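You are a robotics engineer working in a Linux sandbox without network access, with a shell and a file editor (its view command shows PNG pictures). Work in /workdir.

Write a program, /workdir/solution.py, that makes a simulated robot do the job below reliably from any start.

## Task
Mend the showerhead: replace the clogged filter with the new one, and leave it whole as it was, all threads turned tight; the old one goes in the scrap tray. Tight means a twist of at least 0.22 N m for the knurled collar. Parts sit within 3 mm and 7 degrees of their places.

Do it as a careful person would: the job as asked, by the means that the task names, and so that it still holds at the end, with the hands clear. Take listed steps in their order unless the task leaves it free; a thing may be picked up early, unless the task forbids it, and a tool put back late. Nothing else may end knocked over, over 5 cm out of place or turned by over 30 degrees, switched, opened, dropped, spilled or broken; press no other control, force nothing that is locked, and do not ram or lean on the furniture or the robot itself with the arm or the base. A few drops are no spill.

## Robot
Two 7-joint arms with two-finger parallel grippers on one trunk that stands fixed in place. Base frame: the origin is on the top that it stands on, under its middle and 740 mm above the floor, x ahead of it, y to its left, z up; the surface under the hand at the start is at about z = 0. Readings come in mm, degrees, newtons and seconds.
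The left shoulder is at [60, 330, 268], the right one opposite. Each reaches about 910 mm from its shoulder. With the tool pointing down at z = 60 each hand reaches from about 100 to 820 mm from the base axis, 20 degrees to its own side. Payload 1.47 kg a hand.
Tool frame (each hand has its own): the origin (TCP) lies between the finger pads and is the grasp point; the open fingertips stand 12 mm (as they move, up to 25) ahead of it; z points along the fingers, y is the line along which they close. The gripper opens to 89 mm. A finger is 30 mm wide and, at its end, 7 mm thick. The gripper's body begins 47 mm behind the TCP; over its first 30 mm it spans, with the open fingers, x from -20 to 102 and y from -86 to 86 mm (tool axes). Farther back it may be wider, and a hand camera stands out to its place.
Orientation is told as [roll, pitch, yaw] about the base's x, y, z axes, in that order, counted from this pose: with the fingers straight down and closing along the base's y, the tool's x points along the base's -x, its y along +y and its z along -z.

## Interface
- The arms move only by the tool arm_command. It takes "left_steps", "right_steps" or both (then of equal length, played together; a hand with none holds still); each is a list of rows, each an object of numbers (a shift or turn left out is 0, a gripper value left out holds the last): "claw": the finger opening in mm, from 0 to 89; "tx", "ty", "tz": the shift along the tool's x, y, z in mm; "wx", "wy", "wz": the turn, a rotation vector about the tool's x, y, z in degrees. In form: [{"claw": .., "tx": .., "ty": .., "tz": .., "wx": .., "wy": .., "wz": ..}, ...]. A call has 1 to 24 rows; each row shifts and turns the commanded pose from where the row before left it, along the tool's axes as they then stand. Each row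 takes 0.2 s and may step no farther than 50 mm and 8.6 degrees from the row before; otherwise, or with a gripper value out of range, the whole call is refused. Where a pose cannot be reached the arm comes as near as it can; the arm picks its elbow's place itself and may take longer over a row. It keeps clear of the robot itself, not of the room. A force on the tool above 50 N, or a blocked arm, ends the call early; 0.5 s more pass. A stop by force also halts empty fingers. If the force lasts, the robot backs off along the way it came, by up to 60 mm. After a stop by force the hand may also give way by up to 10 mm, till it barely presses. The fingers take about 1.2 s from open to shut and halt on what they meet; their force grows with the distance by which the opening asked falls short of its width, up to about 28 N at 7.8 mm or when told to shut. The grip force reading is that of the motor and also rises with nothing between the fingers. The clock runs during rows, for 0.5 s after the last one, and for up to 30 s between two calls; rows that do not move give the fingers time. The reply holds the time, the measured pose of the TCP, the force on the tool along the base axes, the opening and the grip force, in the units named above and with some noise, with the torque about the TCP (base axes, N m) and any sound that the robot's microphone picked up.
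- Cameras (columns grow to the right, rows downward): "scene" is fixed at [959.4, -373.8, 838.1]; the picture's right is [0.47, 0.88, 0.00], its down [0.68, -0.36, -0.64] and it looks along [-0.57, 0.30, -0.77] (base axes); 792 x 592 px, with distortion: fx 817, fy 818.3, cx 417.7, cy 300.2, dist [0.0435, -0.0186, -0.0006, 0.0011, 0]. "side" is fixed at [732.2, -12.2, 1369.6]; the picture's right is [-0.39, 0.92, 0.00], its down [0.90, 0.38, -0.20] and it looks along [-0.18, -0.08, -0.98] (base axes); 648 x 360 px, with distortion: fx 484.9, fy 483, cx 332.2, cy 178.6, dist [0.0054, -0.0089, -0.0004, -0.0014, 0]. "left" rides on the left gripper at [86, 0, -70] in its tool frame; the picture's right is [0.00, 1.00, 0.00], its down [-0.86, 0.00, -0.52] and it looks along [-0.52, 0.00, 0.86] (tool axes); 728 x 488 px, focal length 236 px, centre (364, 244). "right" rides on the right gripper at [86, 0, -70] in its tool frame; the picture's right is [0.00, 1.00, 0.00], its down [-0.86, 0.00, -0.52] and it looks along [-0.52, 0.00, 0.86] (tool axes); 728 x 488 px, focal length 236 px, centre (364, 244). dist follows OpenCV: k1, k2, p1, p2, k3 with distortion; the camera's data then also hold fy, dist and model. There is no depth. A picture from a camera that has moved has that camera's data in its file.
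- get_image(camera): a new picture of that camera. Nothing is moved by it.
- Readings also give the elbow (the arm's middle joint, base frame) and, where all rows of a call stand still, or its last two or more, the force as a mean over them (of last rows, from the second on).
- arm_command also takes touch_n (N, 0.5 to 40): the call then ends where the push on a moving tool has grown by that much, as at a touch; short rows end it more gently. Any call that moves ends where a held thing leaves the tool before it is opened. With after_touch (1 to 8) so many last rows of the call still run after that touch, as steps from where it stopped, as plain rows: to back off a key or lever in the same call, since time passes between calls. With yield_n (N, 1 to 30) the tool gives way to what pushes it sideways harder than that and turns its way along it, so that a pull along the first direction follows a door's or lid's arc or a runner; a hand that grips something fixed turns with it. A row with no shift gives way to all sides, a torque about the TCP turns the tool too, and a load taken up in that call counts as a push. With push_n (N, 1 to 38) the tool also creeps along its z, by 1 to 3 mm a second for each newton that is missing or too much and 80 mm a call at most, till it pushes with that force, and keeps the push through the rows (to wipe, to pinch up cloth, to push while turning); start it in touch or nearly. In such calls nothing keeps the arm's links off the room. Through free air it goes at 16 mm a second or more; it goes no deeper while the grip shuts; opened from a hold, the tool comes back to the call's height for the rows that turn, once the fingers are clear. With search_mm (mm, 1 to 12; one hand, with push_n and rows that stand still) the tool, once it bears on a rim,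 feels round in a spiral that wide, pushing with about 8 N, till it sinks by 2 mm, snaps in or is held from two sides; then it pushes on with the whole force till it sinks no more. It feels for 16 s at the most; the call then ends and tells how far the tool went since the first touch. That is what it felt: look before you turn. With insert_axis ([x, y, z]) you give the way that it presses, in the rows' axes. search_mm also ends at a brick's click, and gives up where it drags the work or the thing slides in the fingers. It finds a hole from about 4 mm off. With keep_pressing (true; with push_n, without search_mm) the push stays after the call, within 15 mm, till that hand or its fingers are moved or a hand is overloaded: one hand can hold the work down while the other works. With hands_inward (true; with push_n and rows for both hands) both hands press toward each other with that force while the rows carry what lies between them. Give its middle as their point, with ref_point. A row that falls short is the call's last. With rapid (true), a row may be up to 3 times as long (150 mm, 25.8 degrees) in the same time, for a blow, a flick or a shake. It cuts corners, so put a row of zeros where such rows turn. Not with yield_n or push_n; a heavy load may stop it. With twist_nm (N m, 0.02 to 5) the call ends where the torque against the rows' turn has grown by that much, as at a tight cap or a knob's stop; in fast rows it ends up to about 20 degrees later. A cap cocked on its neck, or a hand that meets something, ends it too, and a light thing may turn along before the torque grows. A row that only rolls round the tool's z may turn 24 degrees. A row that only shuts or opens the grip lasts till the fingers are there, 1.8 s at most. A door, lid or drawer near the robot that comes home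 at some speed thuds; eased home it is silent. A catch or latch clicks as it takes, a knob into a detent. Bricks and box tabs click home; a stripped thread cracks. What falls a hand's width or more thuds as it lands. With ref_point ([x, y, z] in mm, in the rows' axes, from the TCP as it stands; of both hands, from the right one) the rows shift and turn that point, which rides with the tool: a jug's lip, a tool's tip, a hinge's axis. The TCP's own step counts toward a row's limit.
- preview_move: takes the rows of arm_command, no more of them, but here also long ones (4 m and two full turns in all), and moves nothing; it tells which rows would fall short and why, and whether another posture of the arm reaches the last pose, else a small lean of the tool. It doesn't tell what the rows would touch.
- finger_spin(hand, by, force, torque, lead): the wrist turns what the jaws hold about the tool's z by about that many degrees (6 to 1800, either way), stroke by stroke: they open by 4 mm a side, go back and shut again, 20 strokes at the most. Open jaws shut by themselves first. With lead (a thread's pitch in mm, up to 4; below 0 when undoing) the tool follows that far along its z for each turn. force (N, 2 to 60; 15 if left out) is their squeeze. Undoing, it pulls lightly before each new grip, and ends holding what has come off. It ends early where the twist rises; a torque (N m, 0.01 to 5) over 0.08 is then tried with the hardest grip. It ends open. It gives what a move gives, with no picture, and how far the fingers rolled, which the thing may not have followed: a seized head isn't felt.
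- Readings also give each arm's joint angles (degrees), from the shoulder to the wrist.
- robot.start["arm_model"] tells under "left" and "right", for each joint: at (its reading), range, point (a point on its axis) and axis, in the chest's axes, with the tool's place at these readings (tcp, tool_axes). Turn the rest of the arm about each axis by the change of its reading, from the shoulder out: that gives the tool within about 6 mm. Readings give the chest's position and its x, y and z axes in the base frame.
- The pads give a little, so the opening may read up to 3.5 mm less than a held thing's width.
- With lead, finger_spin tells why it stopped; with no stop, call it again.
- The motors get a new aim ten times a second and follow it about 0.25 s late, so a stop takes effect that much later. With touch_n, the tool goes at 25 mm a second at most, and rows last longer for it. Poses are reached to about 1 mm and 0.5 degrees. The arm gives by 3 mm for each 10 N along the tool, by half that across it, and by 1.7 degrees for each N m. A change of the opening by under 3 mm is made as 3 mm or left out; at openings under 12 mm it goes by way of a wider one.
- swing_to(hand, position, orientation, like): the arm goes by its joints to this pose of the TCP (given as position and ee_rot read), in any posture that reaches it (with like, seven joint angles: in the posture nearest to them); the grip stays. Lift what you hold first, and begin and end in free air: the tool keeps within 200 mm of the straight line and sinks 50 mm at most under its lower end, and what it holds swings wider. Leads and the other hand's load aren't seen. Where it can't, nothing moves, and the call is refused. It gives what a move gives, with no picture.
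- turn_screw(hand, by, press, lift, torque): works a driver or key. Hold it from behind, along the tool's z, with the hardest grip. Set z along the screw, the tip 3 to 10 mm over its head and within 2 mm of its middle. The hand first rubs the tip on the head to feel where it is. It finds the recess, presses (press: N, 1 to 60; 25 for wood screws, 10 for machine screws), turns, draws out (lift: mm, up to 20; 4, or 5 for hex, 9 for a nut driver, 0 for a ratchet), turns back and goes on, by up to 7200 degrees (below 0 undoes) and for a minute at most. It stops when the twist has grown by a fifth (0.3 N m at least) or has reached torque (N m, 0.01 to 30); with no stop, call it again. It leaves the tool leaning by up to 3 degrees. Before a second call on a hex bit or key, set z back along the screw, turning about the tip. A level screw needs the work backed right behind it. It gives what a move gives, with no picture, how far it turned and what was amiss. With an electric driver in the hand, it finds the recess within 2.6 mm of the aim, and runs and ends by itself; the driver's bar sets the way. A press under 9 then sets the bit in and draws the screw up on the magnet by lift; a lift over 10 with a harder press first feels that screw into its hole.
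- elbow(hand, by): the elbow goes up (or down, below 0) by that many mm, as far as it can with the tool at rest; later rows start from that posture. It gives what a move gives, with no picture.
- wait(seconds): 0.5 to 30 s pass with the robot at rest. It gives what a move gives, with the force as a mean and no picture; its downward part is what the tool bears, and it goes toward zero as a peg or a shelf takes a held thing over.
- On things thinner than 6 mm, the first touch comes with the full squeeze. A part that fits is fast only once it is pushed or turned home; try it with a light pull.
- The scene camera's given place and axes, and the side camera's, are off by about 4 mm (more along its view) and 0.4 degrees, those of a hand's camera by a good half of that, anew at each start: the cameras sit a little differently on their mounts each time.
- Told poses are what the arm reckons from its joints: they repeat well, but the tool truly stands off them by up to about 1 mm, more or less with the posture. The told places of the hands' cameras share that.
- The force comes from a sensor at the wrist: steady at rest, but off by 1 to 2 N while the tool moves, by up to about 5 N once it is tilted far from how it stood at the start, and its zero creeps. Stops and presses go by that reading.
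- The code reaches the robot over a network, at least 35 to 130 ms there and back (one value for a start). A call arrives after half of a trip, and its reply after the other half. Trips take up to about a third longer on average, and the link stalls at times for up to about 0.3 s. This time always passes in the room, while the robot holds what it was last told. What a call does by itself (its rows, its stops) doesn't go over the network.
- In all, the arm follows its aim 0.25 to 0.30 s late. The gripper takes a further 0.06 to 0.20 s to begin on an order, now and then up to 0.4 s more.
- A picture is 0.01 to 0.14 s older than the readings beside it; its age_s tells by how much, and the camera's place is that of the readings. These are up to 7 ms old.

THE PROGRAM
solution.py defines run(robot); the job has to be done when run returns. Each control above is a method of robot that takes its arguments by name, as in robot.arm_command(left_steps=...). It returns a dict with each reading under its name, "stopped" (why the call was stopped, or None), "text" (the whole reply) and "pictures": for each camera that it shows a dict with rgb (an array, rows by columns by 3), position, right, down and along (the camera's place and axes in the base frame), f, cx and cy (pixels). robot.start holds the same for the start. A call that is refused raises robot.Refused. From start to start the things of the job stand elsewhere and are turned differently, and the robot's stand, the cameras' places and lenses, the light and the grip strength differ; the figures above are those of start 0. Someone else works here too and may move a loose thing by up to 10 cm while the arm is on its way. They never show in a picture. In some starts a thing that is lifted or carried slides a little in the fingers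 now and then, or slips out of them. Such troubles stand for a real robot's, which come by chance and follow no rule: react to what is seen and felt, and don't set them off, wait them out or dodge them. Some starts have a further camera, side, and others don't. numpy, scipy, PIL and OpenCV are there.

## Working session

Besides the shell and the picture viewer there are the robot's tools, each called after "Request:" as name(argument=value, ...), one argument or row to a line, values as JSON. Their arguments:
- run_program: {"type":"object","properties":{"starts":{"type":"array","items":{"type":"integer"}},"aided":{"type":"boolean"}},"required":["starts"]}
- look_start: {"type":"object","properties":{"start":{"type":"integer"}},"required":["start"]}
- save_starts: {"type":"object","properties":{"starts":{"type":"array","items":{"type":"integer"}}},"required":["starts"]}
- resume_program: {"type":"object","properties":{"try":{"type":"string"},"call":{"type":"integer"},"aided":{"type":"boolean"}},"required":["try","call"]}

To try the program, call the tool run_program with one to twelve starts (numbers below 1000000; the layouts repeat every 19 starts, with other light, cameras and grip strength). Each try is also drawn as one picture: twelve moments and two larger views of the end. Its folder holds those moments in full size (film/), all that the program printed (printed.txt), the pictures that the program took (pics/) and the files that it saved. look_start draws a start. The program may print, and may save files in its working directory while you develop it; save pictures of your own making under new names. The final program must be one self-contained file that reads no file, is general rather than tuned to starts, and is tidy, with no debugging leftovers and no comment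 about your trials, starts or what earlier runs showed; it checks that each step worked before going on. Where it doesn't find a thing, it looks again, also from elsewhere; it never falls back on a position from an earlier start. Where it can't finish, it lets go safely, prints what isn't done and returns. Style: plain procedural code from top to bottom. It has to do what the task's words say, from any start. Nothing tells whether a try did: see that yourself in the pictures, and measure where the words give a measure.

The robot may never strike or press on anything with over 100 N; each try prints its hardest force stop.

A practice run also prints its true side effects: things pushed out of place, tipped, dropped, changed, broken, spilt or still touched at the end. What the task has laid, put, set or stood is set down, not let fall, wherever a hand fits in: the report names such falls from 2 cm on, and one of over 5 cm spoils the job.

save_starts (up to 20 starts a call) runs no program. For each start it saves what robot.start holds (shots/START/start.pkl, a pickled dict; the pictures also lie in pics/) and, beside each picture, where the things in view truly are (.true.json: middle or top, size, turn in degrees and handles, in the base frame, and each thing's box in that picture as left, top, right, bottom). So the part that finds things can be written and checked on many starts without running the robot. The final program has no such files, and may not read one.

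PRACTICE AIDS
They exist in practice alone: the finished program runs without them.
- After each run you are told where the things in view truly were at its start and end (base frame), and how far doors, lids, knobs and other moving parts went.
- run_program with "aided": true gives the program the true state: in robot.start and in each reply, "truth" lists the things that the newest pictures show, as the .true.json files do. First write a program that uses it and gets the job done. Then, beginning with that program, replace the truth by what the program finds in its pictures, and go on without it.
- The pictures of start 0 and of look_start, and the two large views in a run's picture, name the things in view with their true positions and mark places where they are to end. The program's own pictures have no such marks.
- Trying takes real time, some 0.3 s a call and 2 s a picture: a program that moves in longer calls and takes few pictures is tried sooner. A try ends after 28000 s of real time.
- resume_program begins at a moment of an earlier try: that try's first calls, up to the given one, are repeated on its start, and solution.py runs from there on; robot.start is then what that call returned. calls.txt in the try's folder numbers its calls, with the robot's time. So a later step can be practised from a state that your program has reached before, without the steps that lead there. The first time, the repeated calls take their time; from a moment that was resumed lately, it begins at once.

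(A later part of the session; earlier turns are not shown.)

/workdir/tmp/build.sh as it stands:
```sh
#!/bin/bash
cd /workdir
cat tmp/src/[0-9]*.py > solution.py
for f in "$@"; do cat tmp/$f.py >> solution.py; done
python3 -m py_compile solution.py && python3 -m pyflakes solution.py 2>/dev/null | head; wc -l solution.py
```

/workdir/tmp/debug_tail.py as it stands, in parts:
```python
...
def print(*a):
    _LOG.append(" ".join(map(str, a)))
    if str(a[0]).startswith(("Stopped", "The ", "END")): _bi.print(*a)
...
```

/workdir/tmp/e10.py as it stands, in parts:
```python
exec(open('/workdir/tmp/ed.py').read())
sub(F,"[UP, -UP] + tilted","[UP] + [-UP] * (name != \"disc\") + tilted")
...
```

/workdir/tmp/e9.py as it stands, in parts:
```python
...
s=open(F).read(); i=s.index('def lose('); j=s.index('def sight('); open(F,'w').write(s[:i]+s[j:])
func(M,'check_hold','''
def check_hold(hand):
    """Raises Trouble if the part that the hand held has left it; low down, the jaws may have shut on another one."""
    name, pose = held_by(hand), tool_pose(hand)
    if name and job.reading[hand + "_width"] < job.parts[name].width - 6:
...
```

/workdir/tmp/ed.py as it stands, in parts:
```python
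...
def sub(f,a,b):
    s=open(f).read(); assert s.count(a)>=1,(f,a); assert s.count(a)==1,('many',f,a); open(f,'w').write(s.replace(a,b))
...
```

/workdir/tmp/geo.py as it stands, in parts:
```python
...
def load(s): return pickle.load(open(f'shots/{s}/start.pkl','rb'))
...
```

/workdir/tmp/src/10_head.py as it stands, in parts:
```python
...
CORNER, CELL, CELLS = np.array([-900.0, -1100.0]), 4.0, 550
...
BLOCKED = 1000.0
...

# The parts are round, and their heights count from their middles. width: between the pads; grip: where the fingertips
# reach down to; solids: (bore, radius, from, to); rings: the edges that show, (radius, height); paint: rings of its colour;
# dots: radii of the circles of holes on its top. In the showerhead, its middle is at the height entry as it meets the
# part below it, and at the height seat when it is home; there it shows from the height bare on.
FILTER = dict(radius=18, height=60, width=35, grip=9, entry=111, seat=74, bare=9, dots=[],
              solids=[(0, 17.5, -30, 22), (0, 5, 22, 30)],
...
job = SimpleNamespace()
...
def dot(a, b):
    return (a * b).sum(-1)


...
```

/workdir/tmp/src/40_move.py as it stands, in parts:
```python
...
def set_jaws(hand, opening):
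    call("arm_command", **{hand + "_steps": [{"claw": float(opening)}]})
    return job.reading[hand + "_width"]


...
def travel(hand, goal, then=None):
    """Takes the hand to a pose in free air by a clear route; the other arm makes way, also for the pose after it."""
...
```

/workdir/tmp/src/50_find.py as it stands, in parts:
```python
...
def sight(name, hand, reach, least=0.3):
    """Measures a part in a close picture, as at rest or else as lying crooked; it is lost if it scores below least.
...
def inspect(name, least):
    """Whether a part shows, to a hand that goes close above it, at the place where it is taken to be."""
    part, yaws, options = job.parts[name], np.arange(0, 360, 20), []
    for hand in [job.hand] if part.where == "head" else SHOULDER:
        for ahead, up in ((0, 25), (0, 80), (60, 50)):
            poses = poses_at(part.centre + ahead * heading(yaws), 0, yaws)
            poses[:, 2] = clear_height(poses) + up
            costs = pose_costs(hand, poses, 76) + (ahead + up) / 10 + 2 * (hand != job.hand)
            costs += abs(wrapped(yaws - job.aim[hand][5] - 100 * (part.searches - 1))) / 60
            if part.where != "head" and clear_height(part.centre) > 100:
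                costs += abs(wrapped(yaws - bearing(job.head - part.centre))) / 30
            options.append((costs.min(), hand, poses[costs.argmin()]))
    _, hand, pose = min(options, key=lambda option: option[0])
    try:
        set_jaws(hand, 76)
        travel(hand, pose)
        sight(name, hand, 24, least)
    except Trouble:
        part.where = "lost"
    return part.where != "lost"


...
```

```bash
cd /workdir; cat tmp/src/30_see.py; cat tmp/debug_tail.py tmp/slip_tail.py
```

```text
# ---------------------------------------------------------------- pictures

def project(view, points):
    """Pixel coordinates and depths of points of the base frame."""
    local = (points - view.eye.astype(points.dtype)) @ view.axes.T.astype(points.dtype)
    depth = np.maximum(local[..., 2], 5)
    x, y = local[..., 0] / depth, local[..., 1] / depth
    if view.distortion is not None:
        k1, k2, p1, p2, k3 = map(float, view.distortion)
        r = np.minimum(x * x + y * y, 1)
        gain = 1 + r * (k1 + r * (k2 + r * k3))
        x, y = x * gain + 2 * p1 * x * y + p2 * (r + 2 * x * x), y * gain + 2 * p2 * x * y + p1 * (r + 2 * y * y)
    return np.stack([x * view.fx + view.cx, y * view.fy + view.cy], -1), depth


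def sample(image, pixels):
    flat = np.clip(pixels, -9, 9999).reshape(-1, 2).astype(np.float32)
    padded = np.resize(flat, (len(flat) // 1024 + 1, 1024, 2))
    values = cv2.remap(image, padded, None, cv2.INTER_LINEAR)
    return values.reshape(-1, *image.shape[2:])[:len(flat)].reshape(pixels.shape[:-1] + image.shape[2:])


def in_sight(view, points):
    """Pixel coordinates of points, and whether each is in the picture with nothing known in front of it."""
    pixels, depth = project(view, points)
    return pixels, (depth > 20) & (sample(view.nearness, pixels) * depth < 1) & (sample(view.frame, pixels) > 0.99)


def hide(view, points, wholly=False):
    """Marks what lies behind the convex body with these corners as hidden, or wholly all that shows in its outline."""
    pixels, depth = project(view, points)
    if depth.min() > 5:
        mask = np.zeros(view.frame.shape, np.uint8)
        cv2.fillConvexPoly(mask, cv2.convexHull(np.clip(pixels, -9999, 9999).astype(np.int32)), 1)
        np.maximum(view.nearness, 1 if wholly else 1 / depth.mean(), out=view.nearness, where=mask > 0)


def hide_robot(view, camera):
    ball = unit(box_points((-1, -1, -1), (1, 1, 1), 1))
    for hand, shoulder in SHOULDER.items():
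        if hand != camera:
            for *centre, radius in arm_model(hand, tool_pose(hand)[None])[0][0]:
                hide(view, centre + 1.15 * radius * ball)
        for z, radius in ((0, 58), (60, 50), (120, 55), (180, 65), (240, 70)):
            hide(view, shoulder * [1, 1, 0] + np.vstack([ring(radius, z), ring(radius, z + 60)]))
    hide(view, np.vstack([ring(47), ring(47, 85)]))
    hide(view, box_points((-108, -30, 85), (72, 30, 116), 200))
    for z in range(110, 900, 130):
        hide(view, np.vstack([ring(24, h) - [0.26 * (h - 110), 0, 0] for h in (z, z + 130)]))
    if camera in SHOULDER:
        for low, high in hand_boxes(job.reading[camera + "_width"])[:6]:
            corners = box_points(np.maximum(low, [-99, -99, -62]), high, 200)
            hide(view, view.tcp + corners @ view.tool.T, True)
        view.nearness[int(view.cy + 0.72 * view.fy):] = 1


def leaflet_points(across, z):
    """Points of the leaflet's slanted board, in its own axes."""
    across, z = (a.ravel() for a in np.meshgrid(across, z))
    return np.stack([across, z / LEAFLET_SLOPE - LEAFLET_HALF_DEPTH, z], -1)


def hide_things(view, subject):
    """Marks what lies behind the leaflet, the showerhead and the parts other than the subject as hidden."""
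    if job.leaflet is not None:
        for across in np.arange(-LEAFLET_HALF_WIDTH, LEAFLET_HALF_WIDTH, 70):
            for z in np.arange(0, LEAFLET_TOP, 53):
                tile = leaflet_points([across - 5, across + 75], [z, z + 58])
                hide(view, tile @ turn(job.leaflet[2]).T + job.leaflet * [1, 1, 0], view.wary)
    if job.head is not None and (subject is None or job.parts[subject].where != "head"):
        hide(view, job.head + np.vstack([ring(34, 10), ring(30, 85), ring(22, 110)]))
    for name, part in job.parts.items():
        if name != subject and (part.where in ("table", "tray", "hand") or (subject, name, part.where) == ("collar", "face", "head")):
            centre, axis = part_pose(name)
            hide(view, centre + body_points(name, axis, 3))


def make_view(camera, picture, subject=None):
    """A picture with its camera's data, its colours and edges, and a map of what is hidden in it.

    A wary view is one for a search: in it, a part must show its colour, and the leaflet's pictures do not count.
    """
    rgb = np.asarray(picture["rgb"], np.float32)
    view = SimpleNamespace(
        eye=np.array(picture["position"], float), distortion=picture.get("dist"), colours={},
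        axes=np.array([picture["right"], picture["down"], picture["along"]], float),
        fx=float(picture["f"]), fy=float(picture.get("fy", picture["f"])),
        cx=float(picture["cx"]) - 0.5, cy=float(picture["cy"]) - 0.5, rgb=cv2.GaussianBlur(rgb, (0, 0), 0.6),
        frame=np.ones(rgb.shape[:2], np.float32), nearness=np.zeros(rgb.shape[:2], np.float32),
        wary=subject is None or job.parts[subject].where == "lost")
    if camera in SHOULDER:
        place, axes = job.mount[camera]
        view.tcp, view.tool = np.array(job.reading[camera + "_position"]), view.axes.T @ axes
        view.eye = view.tcp + view.tool @ place

    level = np.log(cv2.GaussianBlur(rgb, (0, 0), 0.9) + 8)
    chroma = level[..., ::2] - level[..., 1:2]
    some, mat = chroma[::4, ::4].reshape(-1, 2), np.array(COLOURS["mat"])
    for within in (0.16, 0.1, 0.08):
        close = np.linalg.norm(some - mat, axis=1) < within
        mat = np.median(some[close], 0) if close.sum() > 200 else mat
    view.chroma = chroma - (mat - COLOURS["mat"]).astype(np.float32)
    view.light = level[..., 1] - np.median(level[::4, ::4, 1].ravel()[close] if close.any() else level)

    red = view.rgb[..., 0]
    view.dark = 1 - red / (cv2.morphologyEx(red, cv2.MORPH_CLOSE, np.ones((11, 11), np.uint8)) + 1)
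    gx, gy = (cv2.Sobel(level, cv2.CV_32F, *order) / 8 for order in ((1, 0), (0, 1)))
    xx, yy, xy = (cv2.GaussianBlur(dot(a, b), (0, 0), 0.9) for a, b in ((gx, gx), (gy, gy), (gx, gy)))
    weak = 0.0006 + 4 * np.median((xx + yy)[::4, ::4].ravel()[close] if close.any() else 0)
    view.edges = np.dstack([xx - yy, 2 * xy]) / (xx + yy + weak)[..., None].astype(np.float32)
    hide_robot(view, camera)
    hide_things(view, subject)
    return view


def look(camera, subject=None):
    return make_view(camera, job.robot.get_image(camera=camera)["pictures"][camera], subject)


def close_look(hand, subject):
    """A picture from a hand's camera, once the arm has come to rest."""
    call("wait", seconds=0.5)
    check_hold(hand)
    return look(hand, subject)


def colour_map(view, colour):
    """How well each pixel fits a colour, from 0 to 1; with no colour, how much of an edge it shows."""
    if colour is None:
        return np.linalg.norm(view.edges, axis=-1)
    if colour not in view.colours:
        target = np.array(COLOURS[colour], np.float32)
        off, strength = view.chroma - target, np.linalg.norm(target)
        along = off @ unit(target)
        misfit = (dot(off, off) - along ** 2) / (0.055 + 0.08 * strength) ** 2 + (along / (0.055 + 0.22 * strength)) ** 2
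        darkest = {"cream": -0.3, "grey": -1.0}.get(colour, -1.6)
        view.colours[colour] = (np.exp(-misfit / 2) * np.clip((view.light - darkest) / 0.3, 0, 1)).astype(np.float32)
    return view.colours[colour]


def top_view(views, colour, z, near, reach):
    """Maps of a colour at the height z, within reach of a place: its mean over the views, and its highest value."""
    (i0, j0), (i1, j1) = cell_of(np.array(near[:2]) - reach), cell_of(np.array(near[:2]) + reach)
    patch = np.s_[i0:i1 + 1, j0:j1 + 1]
    points = np.dstack([job.cells[patch], np.full_like(job.cells[patch][..., 0], z)])
    total, count, highest = np.zeros((3, CELLS, CELLS), np.float32)
    for view in views:
        pixels, seen = in_sight(view, points)
        value = sample(colour_map(view, colour), pixels) * seen
        total[patch] += value
        count[patch] += seen
        highest[patch] = np.maximum(highest[patch], value)
    return (total + 0.06) / (count + 0.2), highest


def match(views, layers, near, reach, step, yaws):
    """The place (x, y, yaw) where layers of (colour, points at one height, weight) fit best, and their score."""
    size = reach + max(np.abs(points[:, :2]).max() for _, points, _ in layers)
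    maps = {key: top_view(views, *key, near, size)[0] for key in {(colour, p[0, 2]) for colour, p, _ in layers}}
    span = np.arange(-reach, reach + 1, step)
    places = np.stack(np.meshgrid(near[0] + span, near[1] + span, yaws), -1).reshape(-1, 3)
    places = places[map_at(job.inside, places) > 30]
    steps = np.array([step, step, yaws[1] - yaws[0] if len(yaws) > 1 else 0])
    for _ in range(4):
        along, across, scores = heading(places[:, 2]), heading(places[:, 2] + 90), 0
        for colour, points, weight in layers:
            for x, y, z in points:
                scores += weight / len(points) * map_at(maps[colour, z], places + x * along + y * across)
        best = places[np.argsort(-scores)[:12]]
        steps = steps / 2
        places = (best[:, None] + (np.indices((5, 5, 5)).reshape(3, -1).T - 2) * steps).reshape(-1, 3)
    return best[0], scores.max()


def rectangle(half_x, half_y, z, step):
    points = box_points((-half_x, -half_y, -step), (half_x, half_y, step), step)
    return points[points[:, 2] == 0] + z * UP


def find_head(views):
    layers = [("wood", ring(43, PLATE_TOP, 24), 0.4), ("grey", np.vstack([ring(6, 111, 4), ring(15, 111, 8)]), 0.3),
              ("mat", ring(82, 0, 24), 0.3)]
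    place, score = match(views, layers, (350, 0), 800, 10, [0])
    return place * [1, 1, 0] if score > 0.45 else None


def find_tray(views, near=(350, 0), reach=800):
    layers = [("red", rectangle(60, 45, TRAY_RIM, 12), 0.5), ("red", rectangle(54, 39, 0, 12), 0.5),
              ("red", rectangle(70, 55, TRAY_RIM, 12), -0.3), ("red", rectangle(68, 53, 0, 12), -0.3)]
    place, score = match(views, layers, near, reach, 16, np.arange(0, 180, 20))
    return place if score > 0.3 else None


def find_leaflet(views):
    inside, outside = np.arange(-200, 201, 25), [-228, 228]
    layers = [("mat", np.c_[inside, np.full(len(inside), -LEAFLET_HALF_DEPTH - 14), 0 * inside], 0.25),
              ("mat", leaflet_points(inside, [10]), -0.25)]
    for z in (10, 70, 135, 200, 255):
        layers += [("cream", leaflet_points(inside, [z]), 0.15), ("cream", leaflet_points(outside, [z]), -0.06)]
    place, score = match(views, layers, (200, 0), 750, 30, np.arange(0, 360, 10))
    return place if score > 0.35 else None


def map_table(views):
    """Adds the mat that the views show to what is known of it, and maps how far inside its outline each cell lies."""
    job.mat |= top_view(views, "mat", 0, (200, 0), 1100)[1] > 0.6
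    mat = 1 - grown(1 - job.mat.astype(np.uint8), 8)
    labels = cv2.connectedComponents(grown(mat, 40))[1]
    own = (labels == np.bincount(labels[mat > 0]).argmax()) & (mat > 0)
    table = np.zeros((CELLS, CELLS), np.uint8)
    cv2.fillConvexPoly(table, cv2.convexHull(cv2.findNonZero(own.astype(np.uint8))), 1)
    job.inside = CELL * (cv2.distanceTransform(table, cv2.DIST_L2, 5) - cv2.distanceTransform(1 - table, cv2.DIST_L2, 5))


def map_obstacles():
    """Works out what stands in the way: the leaflet, the wall along the table's edge behind it, and anything tall
    that may stand where neither mat nor a known thing was seen."""
    heights = stand_heights()
    if job.leaflet is not None:
        across, back = in_axes_of(job.leaflet, job.cells)
        board = (abs(across) < LEAFLET_HALF_WIDTH + 5) & (abs(back) < LEAFLET_HALF_DEPTH + 4)
        slope = np.clip((back + LEAFLET_HALF_DEPTH + 6) * LEAFLET_SLOPE, 0, LEAFLET_TOP + 4)
        heights = np.maximum(heights, board * slope).astype(np.float32)
        normals = heading(job.leaflet[2] + np.arange(60, 121))
        edges = (job.cells[abs(job.inside) < 6] @ normals[:, :2].T).max(0)
        nearest = np.argmin(edges - normals @ job.leaflet)
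        job.wall = np.r_[normals[nearest], edges[nearest]]
    parts = [(part.centre, 60) for part in job.parts.values() if part.where == "table"]
    for thing, radius in [(job.head, 105), (job.tray, 110)] + parts:
        if thing is not None:
            job.mat |= np.linalg.norm(job.cells - thing[:2], axis=-1) < radius
    explained = job.mat | (grown(heights, 30) > 0) | (job.inside < 0)
    clutter = grown(1 - grown(explained.astype(np.uint8), 12), 16) > 0
    set_room(np.maximum(heights, CLUTTER_TOP * clutter).astype(np.float32))


def unhidden(shape, points, eye):
    """Which points of a part, in its own axes, the part itself leaves in sight from the eye."""
    rays = eye - points
    rise = np.where(abs(rays[:, 2]) < 1e-6, 1e-6, rays[:, 2])
    clear = np.ones(len(points), bool)
    for bore, radius, low, high in shape.solids:
        ends = np.sort([(low + 1 - points[:, 2]) / rise, (high - 1 - points[:, 2]) / rise], axis=0).clip(0, 1)
        nearest = np.clip(-dot(points[:, :2], rays[:, :2]) / dot(rays[:, :2], rays[:, :2]), *ends)
        radii = np.linalg.norm(points[:, :2] + np.vstack([nearest, ends])[..., None] * rays[:, :2], axis=-1)
        clear &= (radii.min(0) > radius - 0.5) | (radii.max(0) < bore + 0.3) | (ends[1] <= ends[0])
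    return clear


def outline(name, centre, axis, eye, spacing):
    """What shows of a part: points on its edges, the edges' directions, and points of its colour."""
    shape, frame = SHAPES[name], frame_of(axis, eye - centre)
    eye = (eye - centre) @ frame
    points = [ring(radius, z, int(6.3 * (radius + 5) / spacing)) for radius, z in shape.rings]
    directions = [unit(np.cross(UP, p)) for p in points]
    for _, radius, low, high in shape.solids:
        if eye[0] > radius:
            graze = np.degrees(np.arccos(radius / eye[0]))
            heights = np.arange(low + spacing / 2, high, 2 * spacing)[:, None] * UP
            points += [radius * heading(side * graze) + heights for side in (1, -1)]
            directions += [UP + 0 * heights] * 2
    points, directions = np.vstack(points), np.vstack(directions)
    paint = np.vstack([np.zeros((0, 3))] + [ring(radius, z, 12) for radius, z in shape.paint])
    clear = unhidden(shape, points, eye)
    if job.parts[name].where == "head" and (name != "face" or job.parts["collar"].where == "head"):
        clear &= points[:, 2] > shape.bare
    return points[clear] @ frame.T, directions[clear] @ frame.T, paint[unhidden(shape, paint, eye)] @ frame.T


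def edge_normals(view, points, directions):
    pixels, seen = in_sight(view, points)
    along = unit(project(view, points + 0.1 * directions)[0] - pixels)
    return pixels, along[..., ::-1] * [1, -1], seen


def shows_dots(view, name, centre, axis):
    return bool(SHAPES[name].dots) and angle_between(axis, unit(view.eye - centre)) < 62


def dottedness(view, name, centres, axis):
    """How clearly the circles of dots show on a part's top, from 0 to 1."""
    shape, frame = SHAPES[name], frame_of(axis, view.eye - centres[0])
    on, off = (np.vstack([ring(radius + shift, shape.height / 2, 29) for radius in shape.dots]) @ frame.T
               for shift in (0, -3))
    on, off = (np.minimum(sample(view.dark, project(view, centres[:, None] + p)[0]), 0.4).mean(1) for p in (on, off))
    return np.clip((on - off) / 0.12, 0, 1)


def part_scores(view, name, centres, axis, spacing=4.0):
    """How well the picture shows the part at each of the centres, from 0 to about 1."""
    points, directions, paint = outline(name, centres.mean(0), axis, view.eye, spacing)
    pixels, normals, seen = edge_normals(view, centres[:, None] + points, directions)
    edges, (nx, ny) = sample(view.edges, pixels), np.moveaxis(normals, -1, 0)
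    agreement = (edges[..., 0] * (nx * nx - ny * ny) + edges[..., 1] * 2 * nx * ny) * seen
    scores = agreement.sum(1) / np.maximum(seen.sum(1), 0.6 * len(points))
    if "filter" in name and job.parts[name].where != "hand":
        nipple = points @ axis > 22.5
        scores += 0.3 * (agreement - 0.2 * seen)[:, nipple].sum(1) / max(nipple.sum(), 20 / spacing)
    if shows_dots(view, name, centres.mean(0), axis):
        scores = 0.65 * scores + 0.35 * dottedness(view, name, centres, axis)
    if len(paint):
        pixels, seen = in_sight(view, centres[:, None] + paint)
        coloured = (sample(colour_map(view, SHAPES[name].colour), pixels) * seen).sum(1)
        least = 0.3 if view.wary else 1 if job.parts[name].where == "hand" else 0.7
        scores *= np.clip(least + 1.5 * coloured / np.maximum(seen.sum(1), 0.5 * len(paint)), 0, 1)
    return scores


def edge_marks(view, name, centre, axis, reach):
    """Points of a part's outline with the pixels of the edges near them, the edges' normals and their weights."""
    points, directions, _ = outline(name, centre, axis, view.eye, 1.5)
    pixels, normals, seen = edge_normals(view, centre + points, directions)
    offsets = np.arange(-reach - 1, reach + 1.1, 0.5)
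    profile = sample(view.rgb, pixels[:, None] + offsets[:, None] * normals[:, None])
    slope, offsets = np.linalg.norm(profile[:, 2:] - profile[:, :-2], axis=-1), offsets[1:-1]
    peaks = (slope[:, 1:-1] >= slope[:, :-2]) & (slope[:, 1:-1] > slope[:, 2:])
    merit = peaks * slope[:, 1:-1] / (slope[:, 1:-1] + 10) * np.exp(-(offsets[1:-1] / reach) ** 2)
    rows, best = np.arange(len(points)), merit.argmax(1) + 1
    before, at, after = (slope[rows, best + i] for i in (-1, 0, 1))
    shift = offsets[best] + np.clip(0.25 * (after - before) / np.maximum(2 * at - before - after, 1e-3), -0.3, 0.3)
    return points, pixels + shift[:, None] * normals, normals, seen * peaks.any(1) * at / (at + 12)


def dot_marks(view, name, centre, axis):
    """The same for the dark dots on the top of the face or the disc, each taken to lie on one of its circles."""
    shape, top = SHAPES[name], centre + axis * SHAPES[name].height / 2
    if not shows_dots(view, name, centre, axis):
        return np.zeros((0, 3)), np.zeros((0, 2)), np.zeros((0, 2)), np.zeros(0)
    rim = project(view, top + ring(shape.dots[-1] + 3) @ frame_of(axis, view.eye - centre).T)[0]
    dark = view.dark * cv2.fillConvexPoly(np.zeros(view.dark.shape, np.uint8), np.int32(np.rint(rim)), 1)
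    dark = np.maximum(dark - max(0.15, 0.5 * dark.max()), 0)
    count, labels = cv2.connectedComponents((dark > 0).astype(np.uint8), connectivity=4)
    rows, columns = np.nonzero(dark)
    mass, u, v = (np.bincount(labels[rows, columns], dark[rows, columns] * a, count)[1:] for a in (1, columns, rows))
    pixels = np.c_[u / mass, v / mass]
    rays = np.c_[(pixels - (view.cx, view.cy)) / (view.fx, view.fy), np.ones(len(pixels))] @ view.axes
    spots = view.eye - top + rays * (dot(top - view.eye, axis) / dot(rays, axis))[:, None]
    off = abs(np.linalg.norm(spots, axis=1)[:, None] - shape.dots)
    points = top + unit(spots) * np.array(shape.dots)[off.argmin(1), None]
    _, normals, seen = edge_normals(view, points, unit(np.cross(axis, spots)))
    return points - centre, pixels, normals, 2.5 * seen * (off.min(1) < 2)


def refine(view, name, centre, axis, give, frame=np.eye(3)):
    """Draws a part's pose onto the picture's edges. give: how far it may shift along and turn about the frame's axes."""
    def moved(change):
        change = change * give
        return centre + frame @ change[:3], Rotation.from_rotvec(frame @ change[3:], degrees=True)

    def misfit(change):
        middle, rotation = moved(change)
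        off = weights * dot(project(view, middle + rotation.apply(points))[0] - pixels, normals)
        return np.r_[off / np.sqrt(np.sqrt(1 + (off / outlier) ** 4)), 1.5 * change]

    change = np.zeros(6)
    for reach, outlier in ((4, 1.6), (3, 1), (2, 0.6), (2, 0.4)):
        middle, rotation = moved(change)
        pose = view, name, middle, rotation.apply(axis)
        points, pixels, normals, weights = map(np.concatenate, zip(edge_marks(*pose, reach), dot_marks(*pose)))
        points = rotation.inv().apply(points)
        change = least_squares(misfit, change, max_nfev=8).x
    middle, rotation = moved(change)
    return middle, rotation.apply(axis)


def best_fit(view, name, guesses, give, frame=np.eye(3), near=None):
    """Of guesses (centres, axis), the pose that the picture bears out best: (score, centre, axis).

    A pose loses score by turning the part over, and the more so if the view does not show the collar's lip well.
    With near, it also loses by its distance from that point and by any smaller turn.
    """
    def scores(centres, axis, spacing):
        turned = angle_between(axis, known)
        loss = overturn * (turned > 120)
        if near is not None:
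            loss += 0.006 * np.linalg.norm(centres - near, axis=1) + 0.004 * min(turned, 180 - turned)
        return part_scores(view, name, centres, axis, spacing) - loss

    middle, known = part_pose(name)
    overturn = 0.3 if name == "collar" and not 0.35 < abs(unit(view.eye - middle) @ known) < 0.93 else 0.04
    ranked = []
    for centres, axis in guesses:
        each = scores(centres, axis, 4)
        ranked.append((each.max(), centres[each.argmax()], axis))
    ranked.sort(key=lambda item: -item[0])
    fits = [refine(view, name, centre, axis, np.array(give), frame) for _, centre, axis in ranked[:5]]
    return max(((scores(centre[None], axis, 2)[0], centre, axis) for centre, axis in fits), key=lambda item: item[0])




# ================================================================ development logging only
import time as _time, builtins as _bi
_LOG = []
def print(*a):
    _LOG.append(" ".join(map(str, a)))
    if str(a[0]).startswith(("Stopped", "The ", "END")): _bi.print(*a)
_NAMES = {"collar": "knurled collar", "face": "spray face", "disc": "diffuser disc", "old filter": "clogged filter", "new filter": "new filter"}
_D = SimpleNamespace(truth=[], pics=0, calls=0, score=0, t=0)
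def _true(name):
    for t in _D.truth:
        if t["name"] == _NAMES[name]: return t
def _tt(name):
    t = _true(name)
    return "" if t is None else f"TRUE {t['centre']} tilt {t['tilt']} yaw {t['yaw']}"
def _f(v, n=1): return np.round(np.asarray(v, float), n).tolist()
class _Robot:
    def __init__(self, robot): self._r = robot; self.start = robot.start; self.Refused = robot.Refused
    def __getattr__(self, name):
        def call(**k):
            r = getattr(self._r, name)(**k); _D.calls += 1; _D.t = r.get("t", _D.t)
            if name == "get_image": _D.pics += 1; _D.truth = r.get("truth", [])
            if name == "preview_move" and "every row" not in r["text"]: print("      preview:", r["text"][:300].replace("\n", " "))
            ex = {k: v for k, v in r.items() if not k.startswith(("left_", "right_", "chest", "text", "truth", "pictures", "stopped", "t")) and "allow" not in k and "stops so far" not in k}
            if ex and name not in ("preview_move", "elbow") and "as much as was asked" not in str(ex): print("      extra:", name, str(ex)[:300])
            return r
        return call
def _wrap(fn, before=None, after=None):
    old = globals()[fn]
    def new(*a, **k):
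        if before: before(*a, **k)
        r = old(*a, **k)
        if after: after(r, *a, **k)
        return r
    new.__name__ = fn; globals()[fn] = new
def _tag(): return f"[c{_D.calls} p{_D.pics} t{_D.t:.0f}]"
def _bf(r, *a, **k): _D.scores = getattr(_D, "scores", []) + [round(float(r[0]), 2)]
_wrap("best_fit", after=_bf)
def _sc():
    s, _D.scores = getattr(_D, "scores", []), []
    return s
def _s0(*a, **k): _sc()
def _sight(r, name, hand, reach, least=0):
    p = job.parts[name]; print("   sight", _tag(), name, hand, _sc(), p.where, _f(p.centre), _f(p.axis, 2), _tt(name))
_wrap("sight", _s0, _sight)
_wrap("lose", lambda name, why: print("   LOSE", _tag(), name, why, _sc(), _f(job.parts[name].centre), _tt(name)))
def _cg0(name, view): _sc(); _D.prev = job.parts[name].centre.copy(), job.parts[name].axis.copy()
def _cg(r, name, view):
    p = job.parts[name]; print("   grip ", _tag(), name, _sc(), "in hand", _f(p.centre), round(upright_pitch(p.axis), 1), "change", _f(p.centre - _D.prev[0]), "->", _f(part_pose(name)[0]), _tt(name))
_wrap("check_grip", _cg0, _cg)
_wrap("persist", lambda n, step, *a: print("==", _tag(), step.__name__, [x for x in a if isinstance(x, str)], "cpu", round(_time.process_time())))
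_wrap("travel", after=lambda r, hand, goal, then=None: print("   travel", _tag(), hand, _f(goal, 0), "off", _f(tool_pose(hand) - job.aim[hand]), "j", _f(job.reading[hand + "_joint angles"], 0), "elb", round(np.linalg.norm(job.reading[hand + "_elbow"] - arm_model(hand, job.aim[hand][None])[0][0, 0, :3]))))
_wrap("make_way", after=lambda r, hand, path: print("   make_way", hand, _f(job.aim[hand], 0), "j", _f(job.reading[hand + "_joint angles"], 0), "elb", job.reading[hand + "_elbow"]))
_wrap("choose_hand", after=lambda r: print("   hand", job.hand, job.yaws, _f(job.view_yaws)))
_wrap("survey", after=lambda r, s: print("   head", _f(job.head), "tray", _f(job.tray), "leaflet", None if job.leaflet is None else _f(job.leaflet), job.cameras))
_wrap("calibrate", _s0, lambda r: print("   head", _f(job.head), "error", _f(job.mount[job.hand][0], 2), _sc(), _tt("face")))
_wrap("spot_part", after=lambda r, name, v, near: print("   spot", _tag(), name, round(float(r[0]), 2), r[1] is not None and (_f(r[1]), _f(r[2], 2))))
def _mv(r, hand, *c, **k):
    if k.get("touch_n") or (k.get("twist_nm") and r):
        n = held_by(hand)
        print("      move", _tag(), r, _f(tool_pose(hand)), "goal", _f(c[-1]), "F", job.reading[hand + "_wrist_force"], "T", job.reading[hand + "_torque"], "w", job.reading[hand + "_width"], _f(part_pose(n)[0]) if n else "")
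_wrap("move", after=_mv)
import pickle as _pickle, copy as _copy
_D.cases = []
def _case(r, hand, subject):
    state = {k: _copy.deepcopy(getattr(job, k, None)) for k in ("parts", "head", "tray", "leaflet", "mount", "aim", "collar_height", "hand")}
    state["reading"] = {k: v for k, v in job.reading.items() if k.startswith(("left_", "right_"))}
    _D.cases.append(dict(pic=_D.pics, hand=hand, subject=subject, state=state, truth=_D.truth))
_wrap("close_look", after=_case)
_wrap("collar_is_down", _s0, lambda r: print("   down", r, _sc(), job.collar_height, _D.last[1].round(1), _tt("collar"), _tt("face")))
_wrap("best_fit", after=lambda r, *a, **k: setattr(_D, "last", r))
_wrap("grip_collar", after=lambda r, yaw: print("      stroke", _tag(), _f(tool_pose(job.hand)), "aim", _f(job.aim[job.hand][:3]), "F", job.reading[job.hand + "_wrist_force"], "w", job.reading[job.hand + "_width"]) if getattr(_D, "strokes", 0) else 0)
_run = run
def run(robot):
    try:
        _run(_Robot(robot))
    finally:
        print("END", _tag(), "cpu", round(_time.process_time()))
        _pickle.dump(_D.cases, open("cases.pkl", "wb"))
        open("log.txt", "w").write("\n".join(_LOG) + "\n")


# ================================================================ practice only: let held parts slip at random moments
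_rng = np.random.default_rng(int(_time.time()))
_D.slips, SLIPS, CHANCE = 0, 4, 0.13
_call0 = call
def call(control, **k):
    if _D.calls > 800 and not getattr(_D, "cut", 0):
        _D.cut = 1; raise GiveUp("too many calls")
    for hand in SHOULDER:
        name, rows = held_by(hand), k.get(hand + "_steps")
        if control == "arm_command" and name and rows and len(rows) > 1 and "claw" not in rows[0] and _D.slips < SLIPS and _rng.random() < CHANCE:
            n = int(_rng.integers(1, len(rows) + 1))
            z = part_pose(name)[0][2] - sum(r.get("tz", 0) for r in rows[:n])
            rest = SHAPES[name].seat + 6 * (name == "collar") if np.linalg.norm((part_pose(name)[0] - job.head)[:2]) < 20 else SHAPES[name].height / 2
            if z > rest + 10 or not k.get("touch_n") and abs(job.aim[hand][4]) > 5:
                _D.slips += 1
                rows = [dict(r) for r in rows[:n]]; rows[-1]["claw"] = job.parts[name].width + 8
                _call0(control, **{**k, hand + "_steps": rows})
                reply = _call0(control, **{hand + "_steps": [{"claw": 0.0}]})
                print("TEST SLIP", _tag(), name, _f(part_pose(name)[0], 0), "pitch", round(tool_pose(hand)[4]), "w", job.reading[hand + "_width"])
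                return {**reply, "stopped": "the held thing left the tool"}
    return _call0(control, **k)
```

```bash
cd /workdir; cat tmp/ed.py; for f in tmp/src/*.py; do awk -v f=$f 'length>120{print f":"NR": "length": "$0}' $f; done; ls runs | tail -20; cat tmp/s.sh; for r in runs/03[01]*; do echo $r $(grep -m1 'leaflet' $r/log.txt); done
```

```text
H,P,S,M,F,C,J=['/workdir/tmp/src/'+n+'.py' for n in ('10_head','20_plan','30_see','40_move','50_find','60_carry','70_job')]
DBG='/workdir/tmp/debug_tail.py'
def sub(f,a,b):
    s=open(f).read(); assert s.count(a)>=1,(f,a); assert s.count(a)==1,('many',f,a); open(f,'w').write(s.replace(a,b))
def func(f,name,text):
    s=open(f).read(); i=s.index('def '+name+'('); j=s.find('\n\n\n',i); j=len(s.rstrip('\n')) if j<0 else j
    open(f,'w').write(s[:i]+text.strip('\n')+s[j:])
tmp/src/10_head.py:28: 124: # reach down to; solids: (bore, radius, from, to); rings: the edges that show, (radius, height); paint: rings of its colour;
tmp/src/20_plan.py:68: 122:     balls = [(elbow, 58), (elbow + 85 * outer, 52), (0.65 * elbow, 60), (0.3 * elbow - 75 * outer, 52), (-75 * outer, 58),
tmp/src/20_plan.py:161: 121:     """0 for poses with plenty of room, more for tight ones, BLOCKED for those that hit something or are out of reach."""
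tmp/src/30_see.py:73: 134:         if name != subject and (part.where in ("table", "tray", "hand") or (subject, name, part.where) == ("collar", "face", "head")):
tmp/src/30_see.py:135: 121:         misfit = (dot(off, off) - along ** 2) / (0.055 + 0.08 * strength) ** 2 + (along / (0.055 + 0.22 * strength)) ** 2
tmp/src/30_see.py:212: 121:     job.inside = CELL * (cv2.distanceTransform(table, cv2.DIST_L2, 5) - cv2.distanceTransform(1 - table, cv2.DIST_L2, 5))
tmp/src/30_see.py:345: 121:     """Draws a part's pose onto the picture's edges. give: how far it may shift along and turn about the frame's axes."""
tmp/src/70_job.py:46: 121:     """Opens the jaws around the collar, turns them to a yaw and shuts them. Gives the twist read while they are open."""
tmp/src/70_job.py:105: 121:     """Puts the parts in from the bottom up, and tightens the collar. Those above a part that is amiss go aside first."""
024_start9
025_start10
026_start11
026_start12
026_start14
027_start13
027_start15
027_start16
028_start0
028_start17
028_start18
028_start2
029_start0
030_start0
031_start20
031_start22
031_start23
031_start24
031_start25
031_start26
#!/bin/bash
# slips and troubles only
for d in "$@"; do echo "#### $d"; grep -E "Trouble|TEST|LOSE|Stopped|Traceback|Error|END|not clear|spot|stopped|hardest" /workdir/runs/$d/log.txt | grep -v "Trouble: the .* \(slipped\|is not where\|was not between\|cannot be taken\)" | awk '!/hardest/ || !seen[$0]++' | awk '/^TEST/{print; skip=1; next} skip&&/slipped/{skip=0; next} {skip=0; print}' | sed 's/\.0\([],]\)/\1/g; s/, /,/g; s/^ *//; s/ p[0-9]* t[0-9]*\]/]/; s/is not where it was expected/absent/; s/out of the fingers//; s/ yaw .*//; s/ w 0.0//' | cut -c1-130; done
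runs/030_start0
runs/031_start20 head [278.8, -250.0, 0.0] tray [258.0, -484.0, 65.0] leaflet [526.2, -228.8, 272.5] ['scene', 'right', 'left', 'side']
runs/031_start22 head [226.2, 97.5, 0.0] tray [194.0, -160.0, 65.0] leaflet [503.8, 206.2, 262.5] ['scene', 'right', 'left', 'side']
runs/031_start23 head [225.0, 50.0, 0.0] tray [156.0, -106.0, 107.5] leaflet [485.0, 56.2, 272.5] ['scene', 'right', 'left', 'side']
runs/031_start24 head [226.2, -98.8, 0.0] tray [258.0, -308.0, 92.5] leaflet [552.5, -105.0, 276.2] ['scene', 'right', 'left', 'side']
runs/031_start25 head [175.0, 1.2, 0.0] tray [88.0, -194.0, 72.5] leaflet [458.8, 131.2, 285.0] ['scene', 'right', 'left', 'side']
runs/031_start26 head [502.5, -75.0, 0.0] tray [698.0, -56.0, 10.0] leaflet [398.8, 131.2, 358.8] ['scene', 'right', 'left', 'side']grep: runs/030_start0/log.txt: No such file or directory
```

```bash
cd /workdir; ls shots | tr '\n' ' '; echo; python3 - <<'E'
import pickle,glob
for f in sorted(glob.glob('shots/*/start.pkl'), key=lambda s:int(s.split('/')[1])):
    d=pickle.load(open(f,'rb')); print(f.split('/')[1], 'side' in d['pictures'], end=' | ')
E
echo; grep -h "leaflet" runs/*/printed.txt | grep -v side | head; cat runs/031_start22/printed.txt | head -40; ls runs/031_start22
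```

```text
0 1 10 11 12 13 14 15 16 17 18 2 3 4 5 6 7 8 9 
0 True | 1 True | 2 True | 3 True | 4 True | 5 True | 6 True | 7 True | 8 True | 9 True | 10 True | 11 True | 12 True | 13 True | 14 True | 15 True | 16 True | 17 True | 18 True | 
[{'name': 'new filter', 'centre': [378.0, -42.0, 30.0], 'size': [36.0, 36.0, 60.0], 'yaw': 43.0, 'tilt': 0, 'foot_top_z': [0.0, 60.0]}, {'name': 'spray face', 'centre': [500.0, -75.0, 96.0], 'size': [49.0, 49.0, 30.0], 'yaw': 0.0, 'tilt': 0, 'foot_top_z': [81.0, 112.0]}, {'name': 'knurled collar', 'centre': [500.0, -75.0, 79.0], 'size': [58.0, 58.0, 20.0], 'yaw': 0.0, 'tilt': 0, 'foot_top_z': [69.0, 89.0]}, {'name': 'scrap tray', 'top': [705.0, -99.0, 4.0], 'size': [124.0, 94.0], 'yaw': 22.0}, {'name': 'leaflet', 'centre': [508.0, 167.0, 133.0], 'size': [420.0, 193.0, 265.0], 'yaw': 7.0, 'tilt': 0, 'foot_top_z': [0.0, 265.0]}]
The collar is tightened with 0.64 N m.
The new filter is in, the showerhead is whole and tight, and the clogged filter is in the scrap tray.
END [c303 p51 t580] cpu 87
calls.txt
cases.pkl
film
film.png
log.txt
pics
printed.txt
solution.py
```

```bash
cd /workdir; python3 - <<'E'
exec(open('/workdir/tmp/ed.py').read())
sub(H,'''# The parts are round, and their heights count from their middles. width: between the pads; grip: where the fingertips
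# reach down to; solids: (bore, radius, from, to); rings: the edges that show, (radius, height); paint: rings of its colour;
# dots: radii of the circles of holes on its top. In the showerhead, its middle is at the height entry as it meets the
# part below it, and at the height seat when it is home; there it shows from the height bare on.
''','''# The parts are round, and their heights count from their middles. width: between the pads; grip: where the fingertips
# reach down to; solids: (bore, radius, from, to); rings: the edges that show, (radius, height); paint: rings of its
# colour; dots: radii of the circles of holes on its top. In the showerhead, its middle is at the height entry as it
# meets the part below it, and at the height seat when it is home; there it shows from the height bare on.
''')
sub(P,'''    balls = [(elbow, 58), (elbow + 85 * outer, 52), (0.65 * elbow, 60), (0.3 * elbow - 75 * outer, 52), (-75 * outer, 58),
             (wrist - 270 * forearm + 40 * outer, 68), (wrist - 190 * forearm, 55),
''','''    balls = [(elbow, 58), (elbow + 85 * outer, 52), (0.65 * elbow, 60), (0.3 * elbow - 75 * outer, 52),
             (-75 * outer, 58), (wrist - 270 * forearm + 40 * outer, 68), (wrist - 190 * forearm, 55),
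''')
sub(P,'"""0 for poses with plenty of room, more for tight ones, BLOCKED for those that hit something or are out of reach."""','"""0 for poses with plenty of room, more for tight ones, BLOCKED for any that hit something or are out of reach."""')
sub(S,'''        if name != subject and (part.where in ("table", "tray", "hand") or (subject, name, part.where) == ("collar", "face", "head")):
''','''        in_front = part.where in ("table", "tray", "hand") or (subject, name, part.where) == ("collar", "face", "head")
        if name != subject and in_front:
''')
sub(S,'''        misfit = (dot(off, off) - along ** 2) / (0.055 + 0.08 * strength) ** 2 + (along / (0.055 + 0.22 * strength)) ** 2
''','''        misfit = (dot(off, off) - along ** 2) / (0.055 + 0.08 * strength) ** 2
        misfit += (along / (0.055 + 0.22 * strength)) ** 2
''')
sub(S,'''    job.inside = CELL * (cv2.distanceTransform(table, cv2.DIST_L2, 5) - cv2.distanceTransform(1 - table, cv2.DIST_L2, 5))
''','''    within, beyond = (cv2.distanceTransform(area, cv2.DIST_L2, 5) for area in (table, 1 - table))
    job.inside = CELL * (within - beyond)
''')
sub(S,'''"""Draws a part's pose onto the picture's edges. give: how far it may shift along and turn about the frame's axes."""''','''"""Draws a part's pose onto the picture's edges. give: how far it may shift and turn on the frame's axes."""''')
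sub(J,'''"""Opens the jaws around the collar, turns them to a yaw and shuts them. Gives the twist read while they are open."""''','''"""Opens the jaws around the collar, turns them to a yaw and shuts them. Gives the twist read while open."""''')
sub(J,'''"""Puts the parts in from the bottom up, and tightens the collar. Those above a part that is amiss go aside first."""''','''"""Puts the parts in from the bottom up and tightens the collar. Those above a part that is amiss go aside first."""''')
sub(F,'''    _, hand, pose = min(options, key=lambda option: option[0])
    try:
        set_jaws(hand, 76)
        travel(hand, pose)
        sight(name, hand, 24, least)
    except Trouble:
        part.where = "lost"
''','''    _, hand, pose = min(options, key=lambda option: option[0])
    misses = part.misses + [part.centre]
    try:
        set_jaws(hand, 76)
        travel(hand, pose)
        sight(name, hand, 24, least)
    except Trouble:
        part.where, part.misses = "lost", misses
''')
E
for f in tmp/src/*.py; do awk -v f=$f 'length>120{print f":"NR": "length": "$0}' $f; done; tmp/build.sh
```

```text
1638 solution.py
```

Request:
save_starts(
  starts=[100,101,102,103,104,105,106,107,108,109,110,111,112,113,114,115,116,117,118,119],
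)

```text
shots/100: start.pkl, pics/000_scene.true.json, pics/000_right.true.json, pics/000_left.true.json, pics/000_side.true.json
shots/101: start.pkl, pics/000_scene.true.json, pics/000_right.true.json, pics/000_left.true.json, pics/000_side.true.json
shots/102: start.pkl, pics/000_scene.true.json, pics/000_right.true.json, pics/000_left.true.json, pics/000_side.true.json
shots/103: start.pkl, pics/000_scene.true.json, pics/000_right.true.json, pics/000_left.true.json, pics/000_side.true.json
shots/104: start.pkl, pics/000_scene.true.json, pics/000_right.true.json, pics/000_left.true.json, pics/000_side.true.json
shots/105: start.pkl, pics/000_scene.true.json, pics/000_right.true.json, pics/000_left.true.json, pics/000_side.true.json
shots/106: start.pkl, pics/000_scene.true.json, pics/000_right.true.json, pics/000_left.true.json, pics/000_side.true.json
shots/107: start.pkl, pics/000_scene.true.json, pics/000_right.true.json, pics/000_left.true.json, pics/000_side.true.json
shots/108: start.pkl, pics/000_scene.true.json, pics/000_right.true.json, pics/000_left.true.json, pics/000_side.true.json
shots/109: start.pkl, pics/000_scene.true.json, pics/000_right.true.json, pics/000_left.true.json, pics/000_side.true.json
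shots/110: start.pkl, pics/000_scene.true.json, pics/000_right.true.json, pics/000_left.true.json, pics/000_side.true.json
shots/111: start.pkl, pics/000_scene.true.json, pics/000_right.true.json, pics/000_left.true.json, pics/000_side.true.json
shots/112: start.pkl, pics/000_scene.true.json, pics/000_right.true.json, pics/000_left.true.json, pics/000_side.true.json
shots/113: start.pkl, pics/000_scene.true.json, pics/000_right.true.json, pics/000_left.true.json, pics/000_side.true.json
shots/114: start.pkl, pics/000_scene.true.json, pics/000_right.true.json, pics/000_left.true.json, pics/000_side.true.json
shots/115: start.pkl, pics/000_scene.true.json, pics/000_right.true.json, pics/000_left.true.json, pics/000_side.true.json
shots/116: start.pkl, pics/000_scene.true.json, pics/000_right.true.json, pics/000_left.true.json, pics/000_side.true.json
shots/117: start.pkl, pics/000_scene.true.json, pics/000_right.true.json, pics/000_left.true.json, pics/000_side.true.json
shots/118: start.pkl, pics/000_scene.true.json, pics/000_right.true.json, pics/000_left.true.json, pics/000_side.true.json
shots/119: start.pkl, pics/000_scene.true.json, pics/000_right.true.json, pics/000_left.true.json, pics/000_side.true.json
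```

```bash
cd /workdir; cat tmp/dev.py; python3 - <<'E'
import pickle, numpy as np, cv2
ims=[]
for s in range(100,120):
    d=pickle.load(open(f'shots/{s}/start.pkl','rb'))
    im=cv2.resize(np.asarray(d['pictures']['scene']['rgb'],np.uint8),(396,296),interpolation=cv2.INTER_AREA)
    cv2.putText(im,str(s),(5,20),0,0.7,(255,255,0),2); ims.append(im)
m=np.vstack([np.hstack(ims[i:i+5]) for i in range(0,20,5)])
cv2.imwrite('tmp/m100.png',m[...,::-1])
E
```

```text
import sys,os,glob,json,pickle,time,re
sys.path.insert(0,'/workdir/tmp')
exec(''.join(open(f).read() for f in sorted(glob.glob('/workdir/tmp/src/[0-9]*.py'))))
import geo
def truth_of(s):
    T={}
    for f in glob.glob(f'shots/{s}/pics/*.true.json'):
        for x in json.load(open(f))['things']: T[x['name']]=x
    return T
def draw(im,view,name,centre,axis,col=(0,0,255),sc=1):
    p,_,_=outline(name,centre,axis,view.eye,1.5)
    uv,ok=in_sight(view,centre+p)
    for (u,v),o in zip((uv+.5)*sc-.5,ok):
        if o and 0<=v<im.shape[0]-1 and 0<=u<im.shape[1]-1: im[int(round(v)),int(round(u))]=col
def crop(view,name,centre,axis,txt='',half=60,sc=3):
    im=cv2.resize(np.clip(view.rgb[:,:,::-1]*1.2,0,255).astype(np.uint8),None,fx=sc,fy=sc,interpolation=cv2.INTER_CUBIC)
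    draw(im,view,name,centre,axis,sc=sc)
    u,v=(project(view,centre)[0]*sc).astype(int); h=half*sc
    im=cv2.copyMakeBorder(im,h,h,h,h,0); u=min(max(u,0),im.shape[1]-2*h); v=min(max(v,0),im.shape[0]-2*h)
    im=im[v:v+2*h,u:u+2*h].copy(); cv2.putText(im,txt,(3,12),0,.42,(0,255,255),1); return im
def sheet(ims,cols,out):
    while len(ims)%cols: ims.append(np.zeros_like(ims[0]))
    cv2.imwrite(out,np.vstack([np.hstack(ims[i:i+cols]) for i in range(0,len(ims),cols)]))
```

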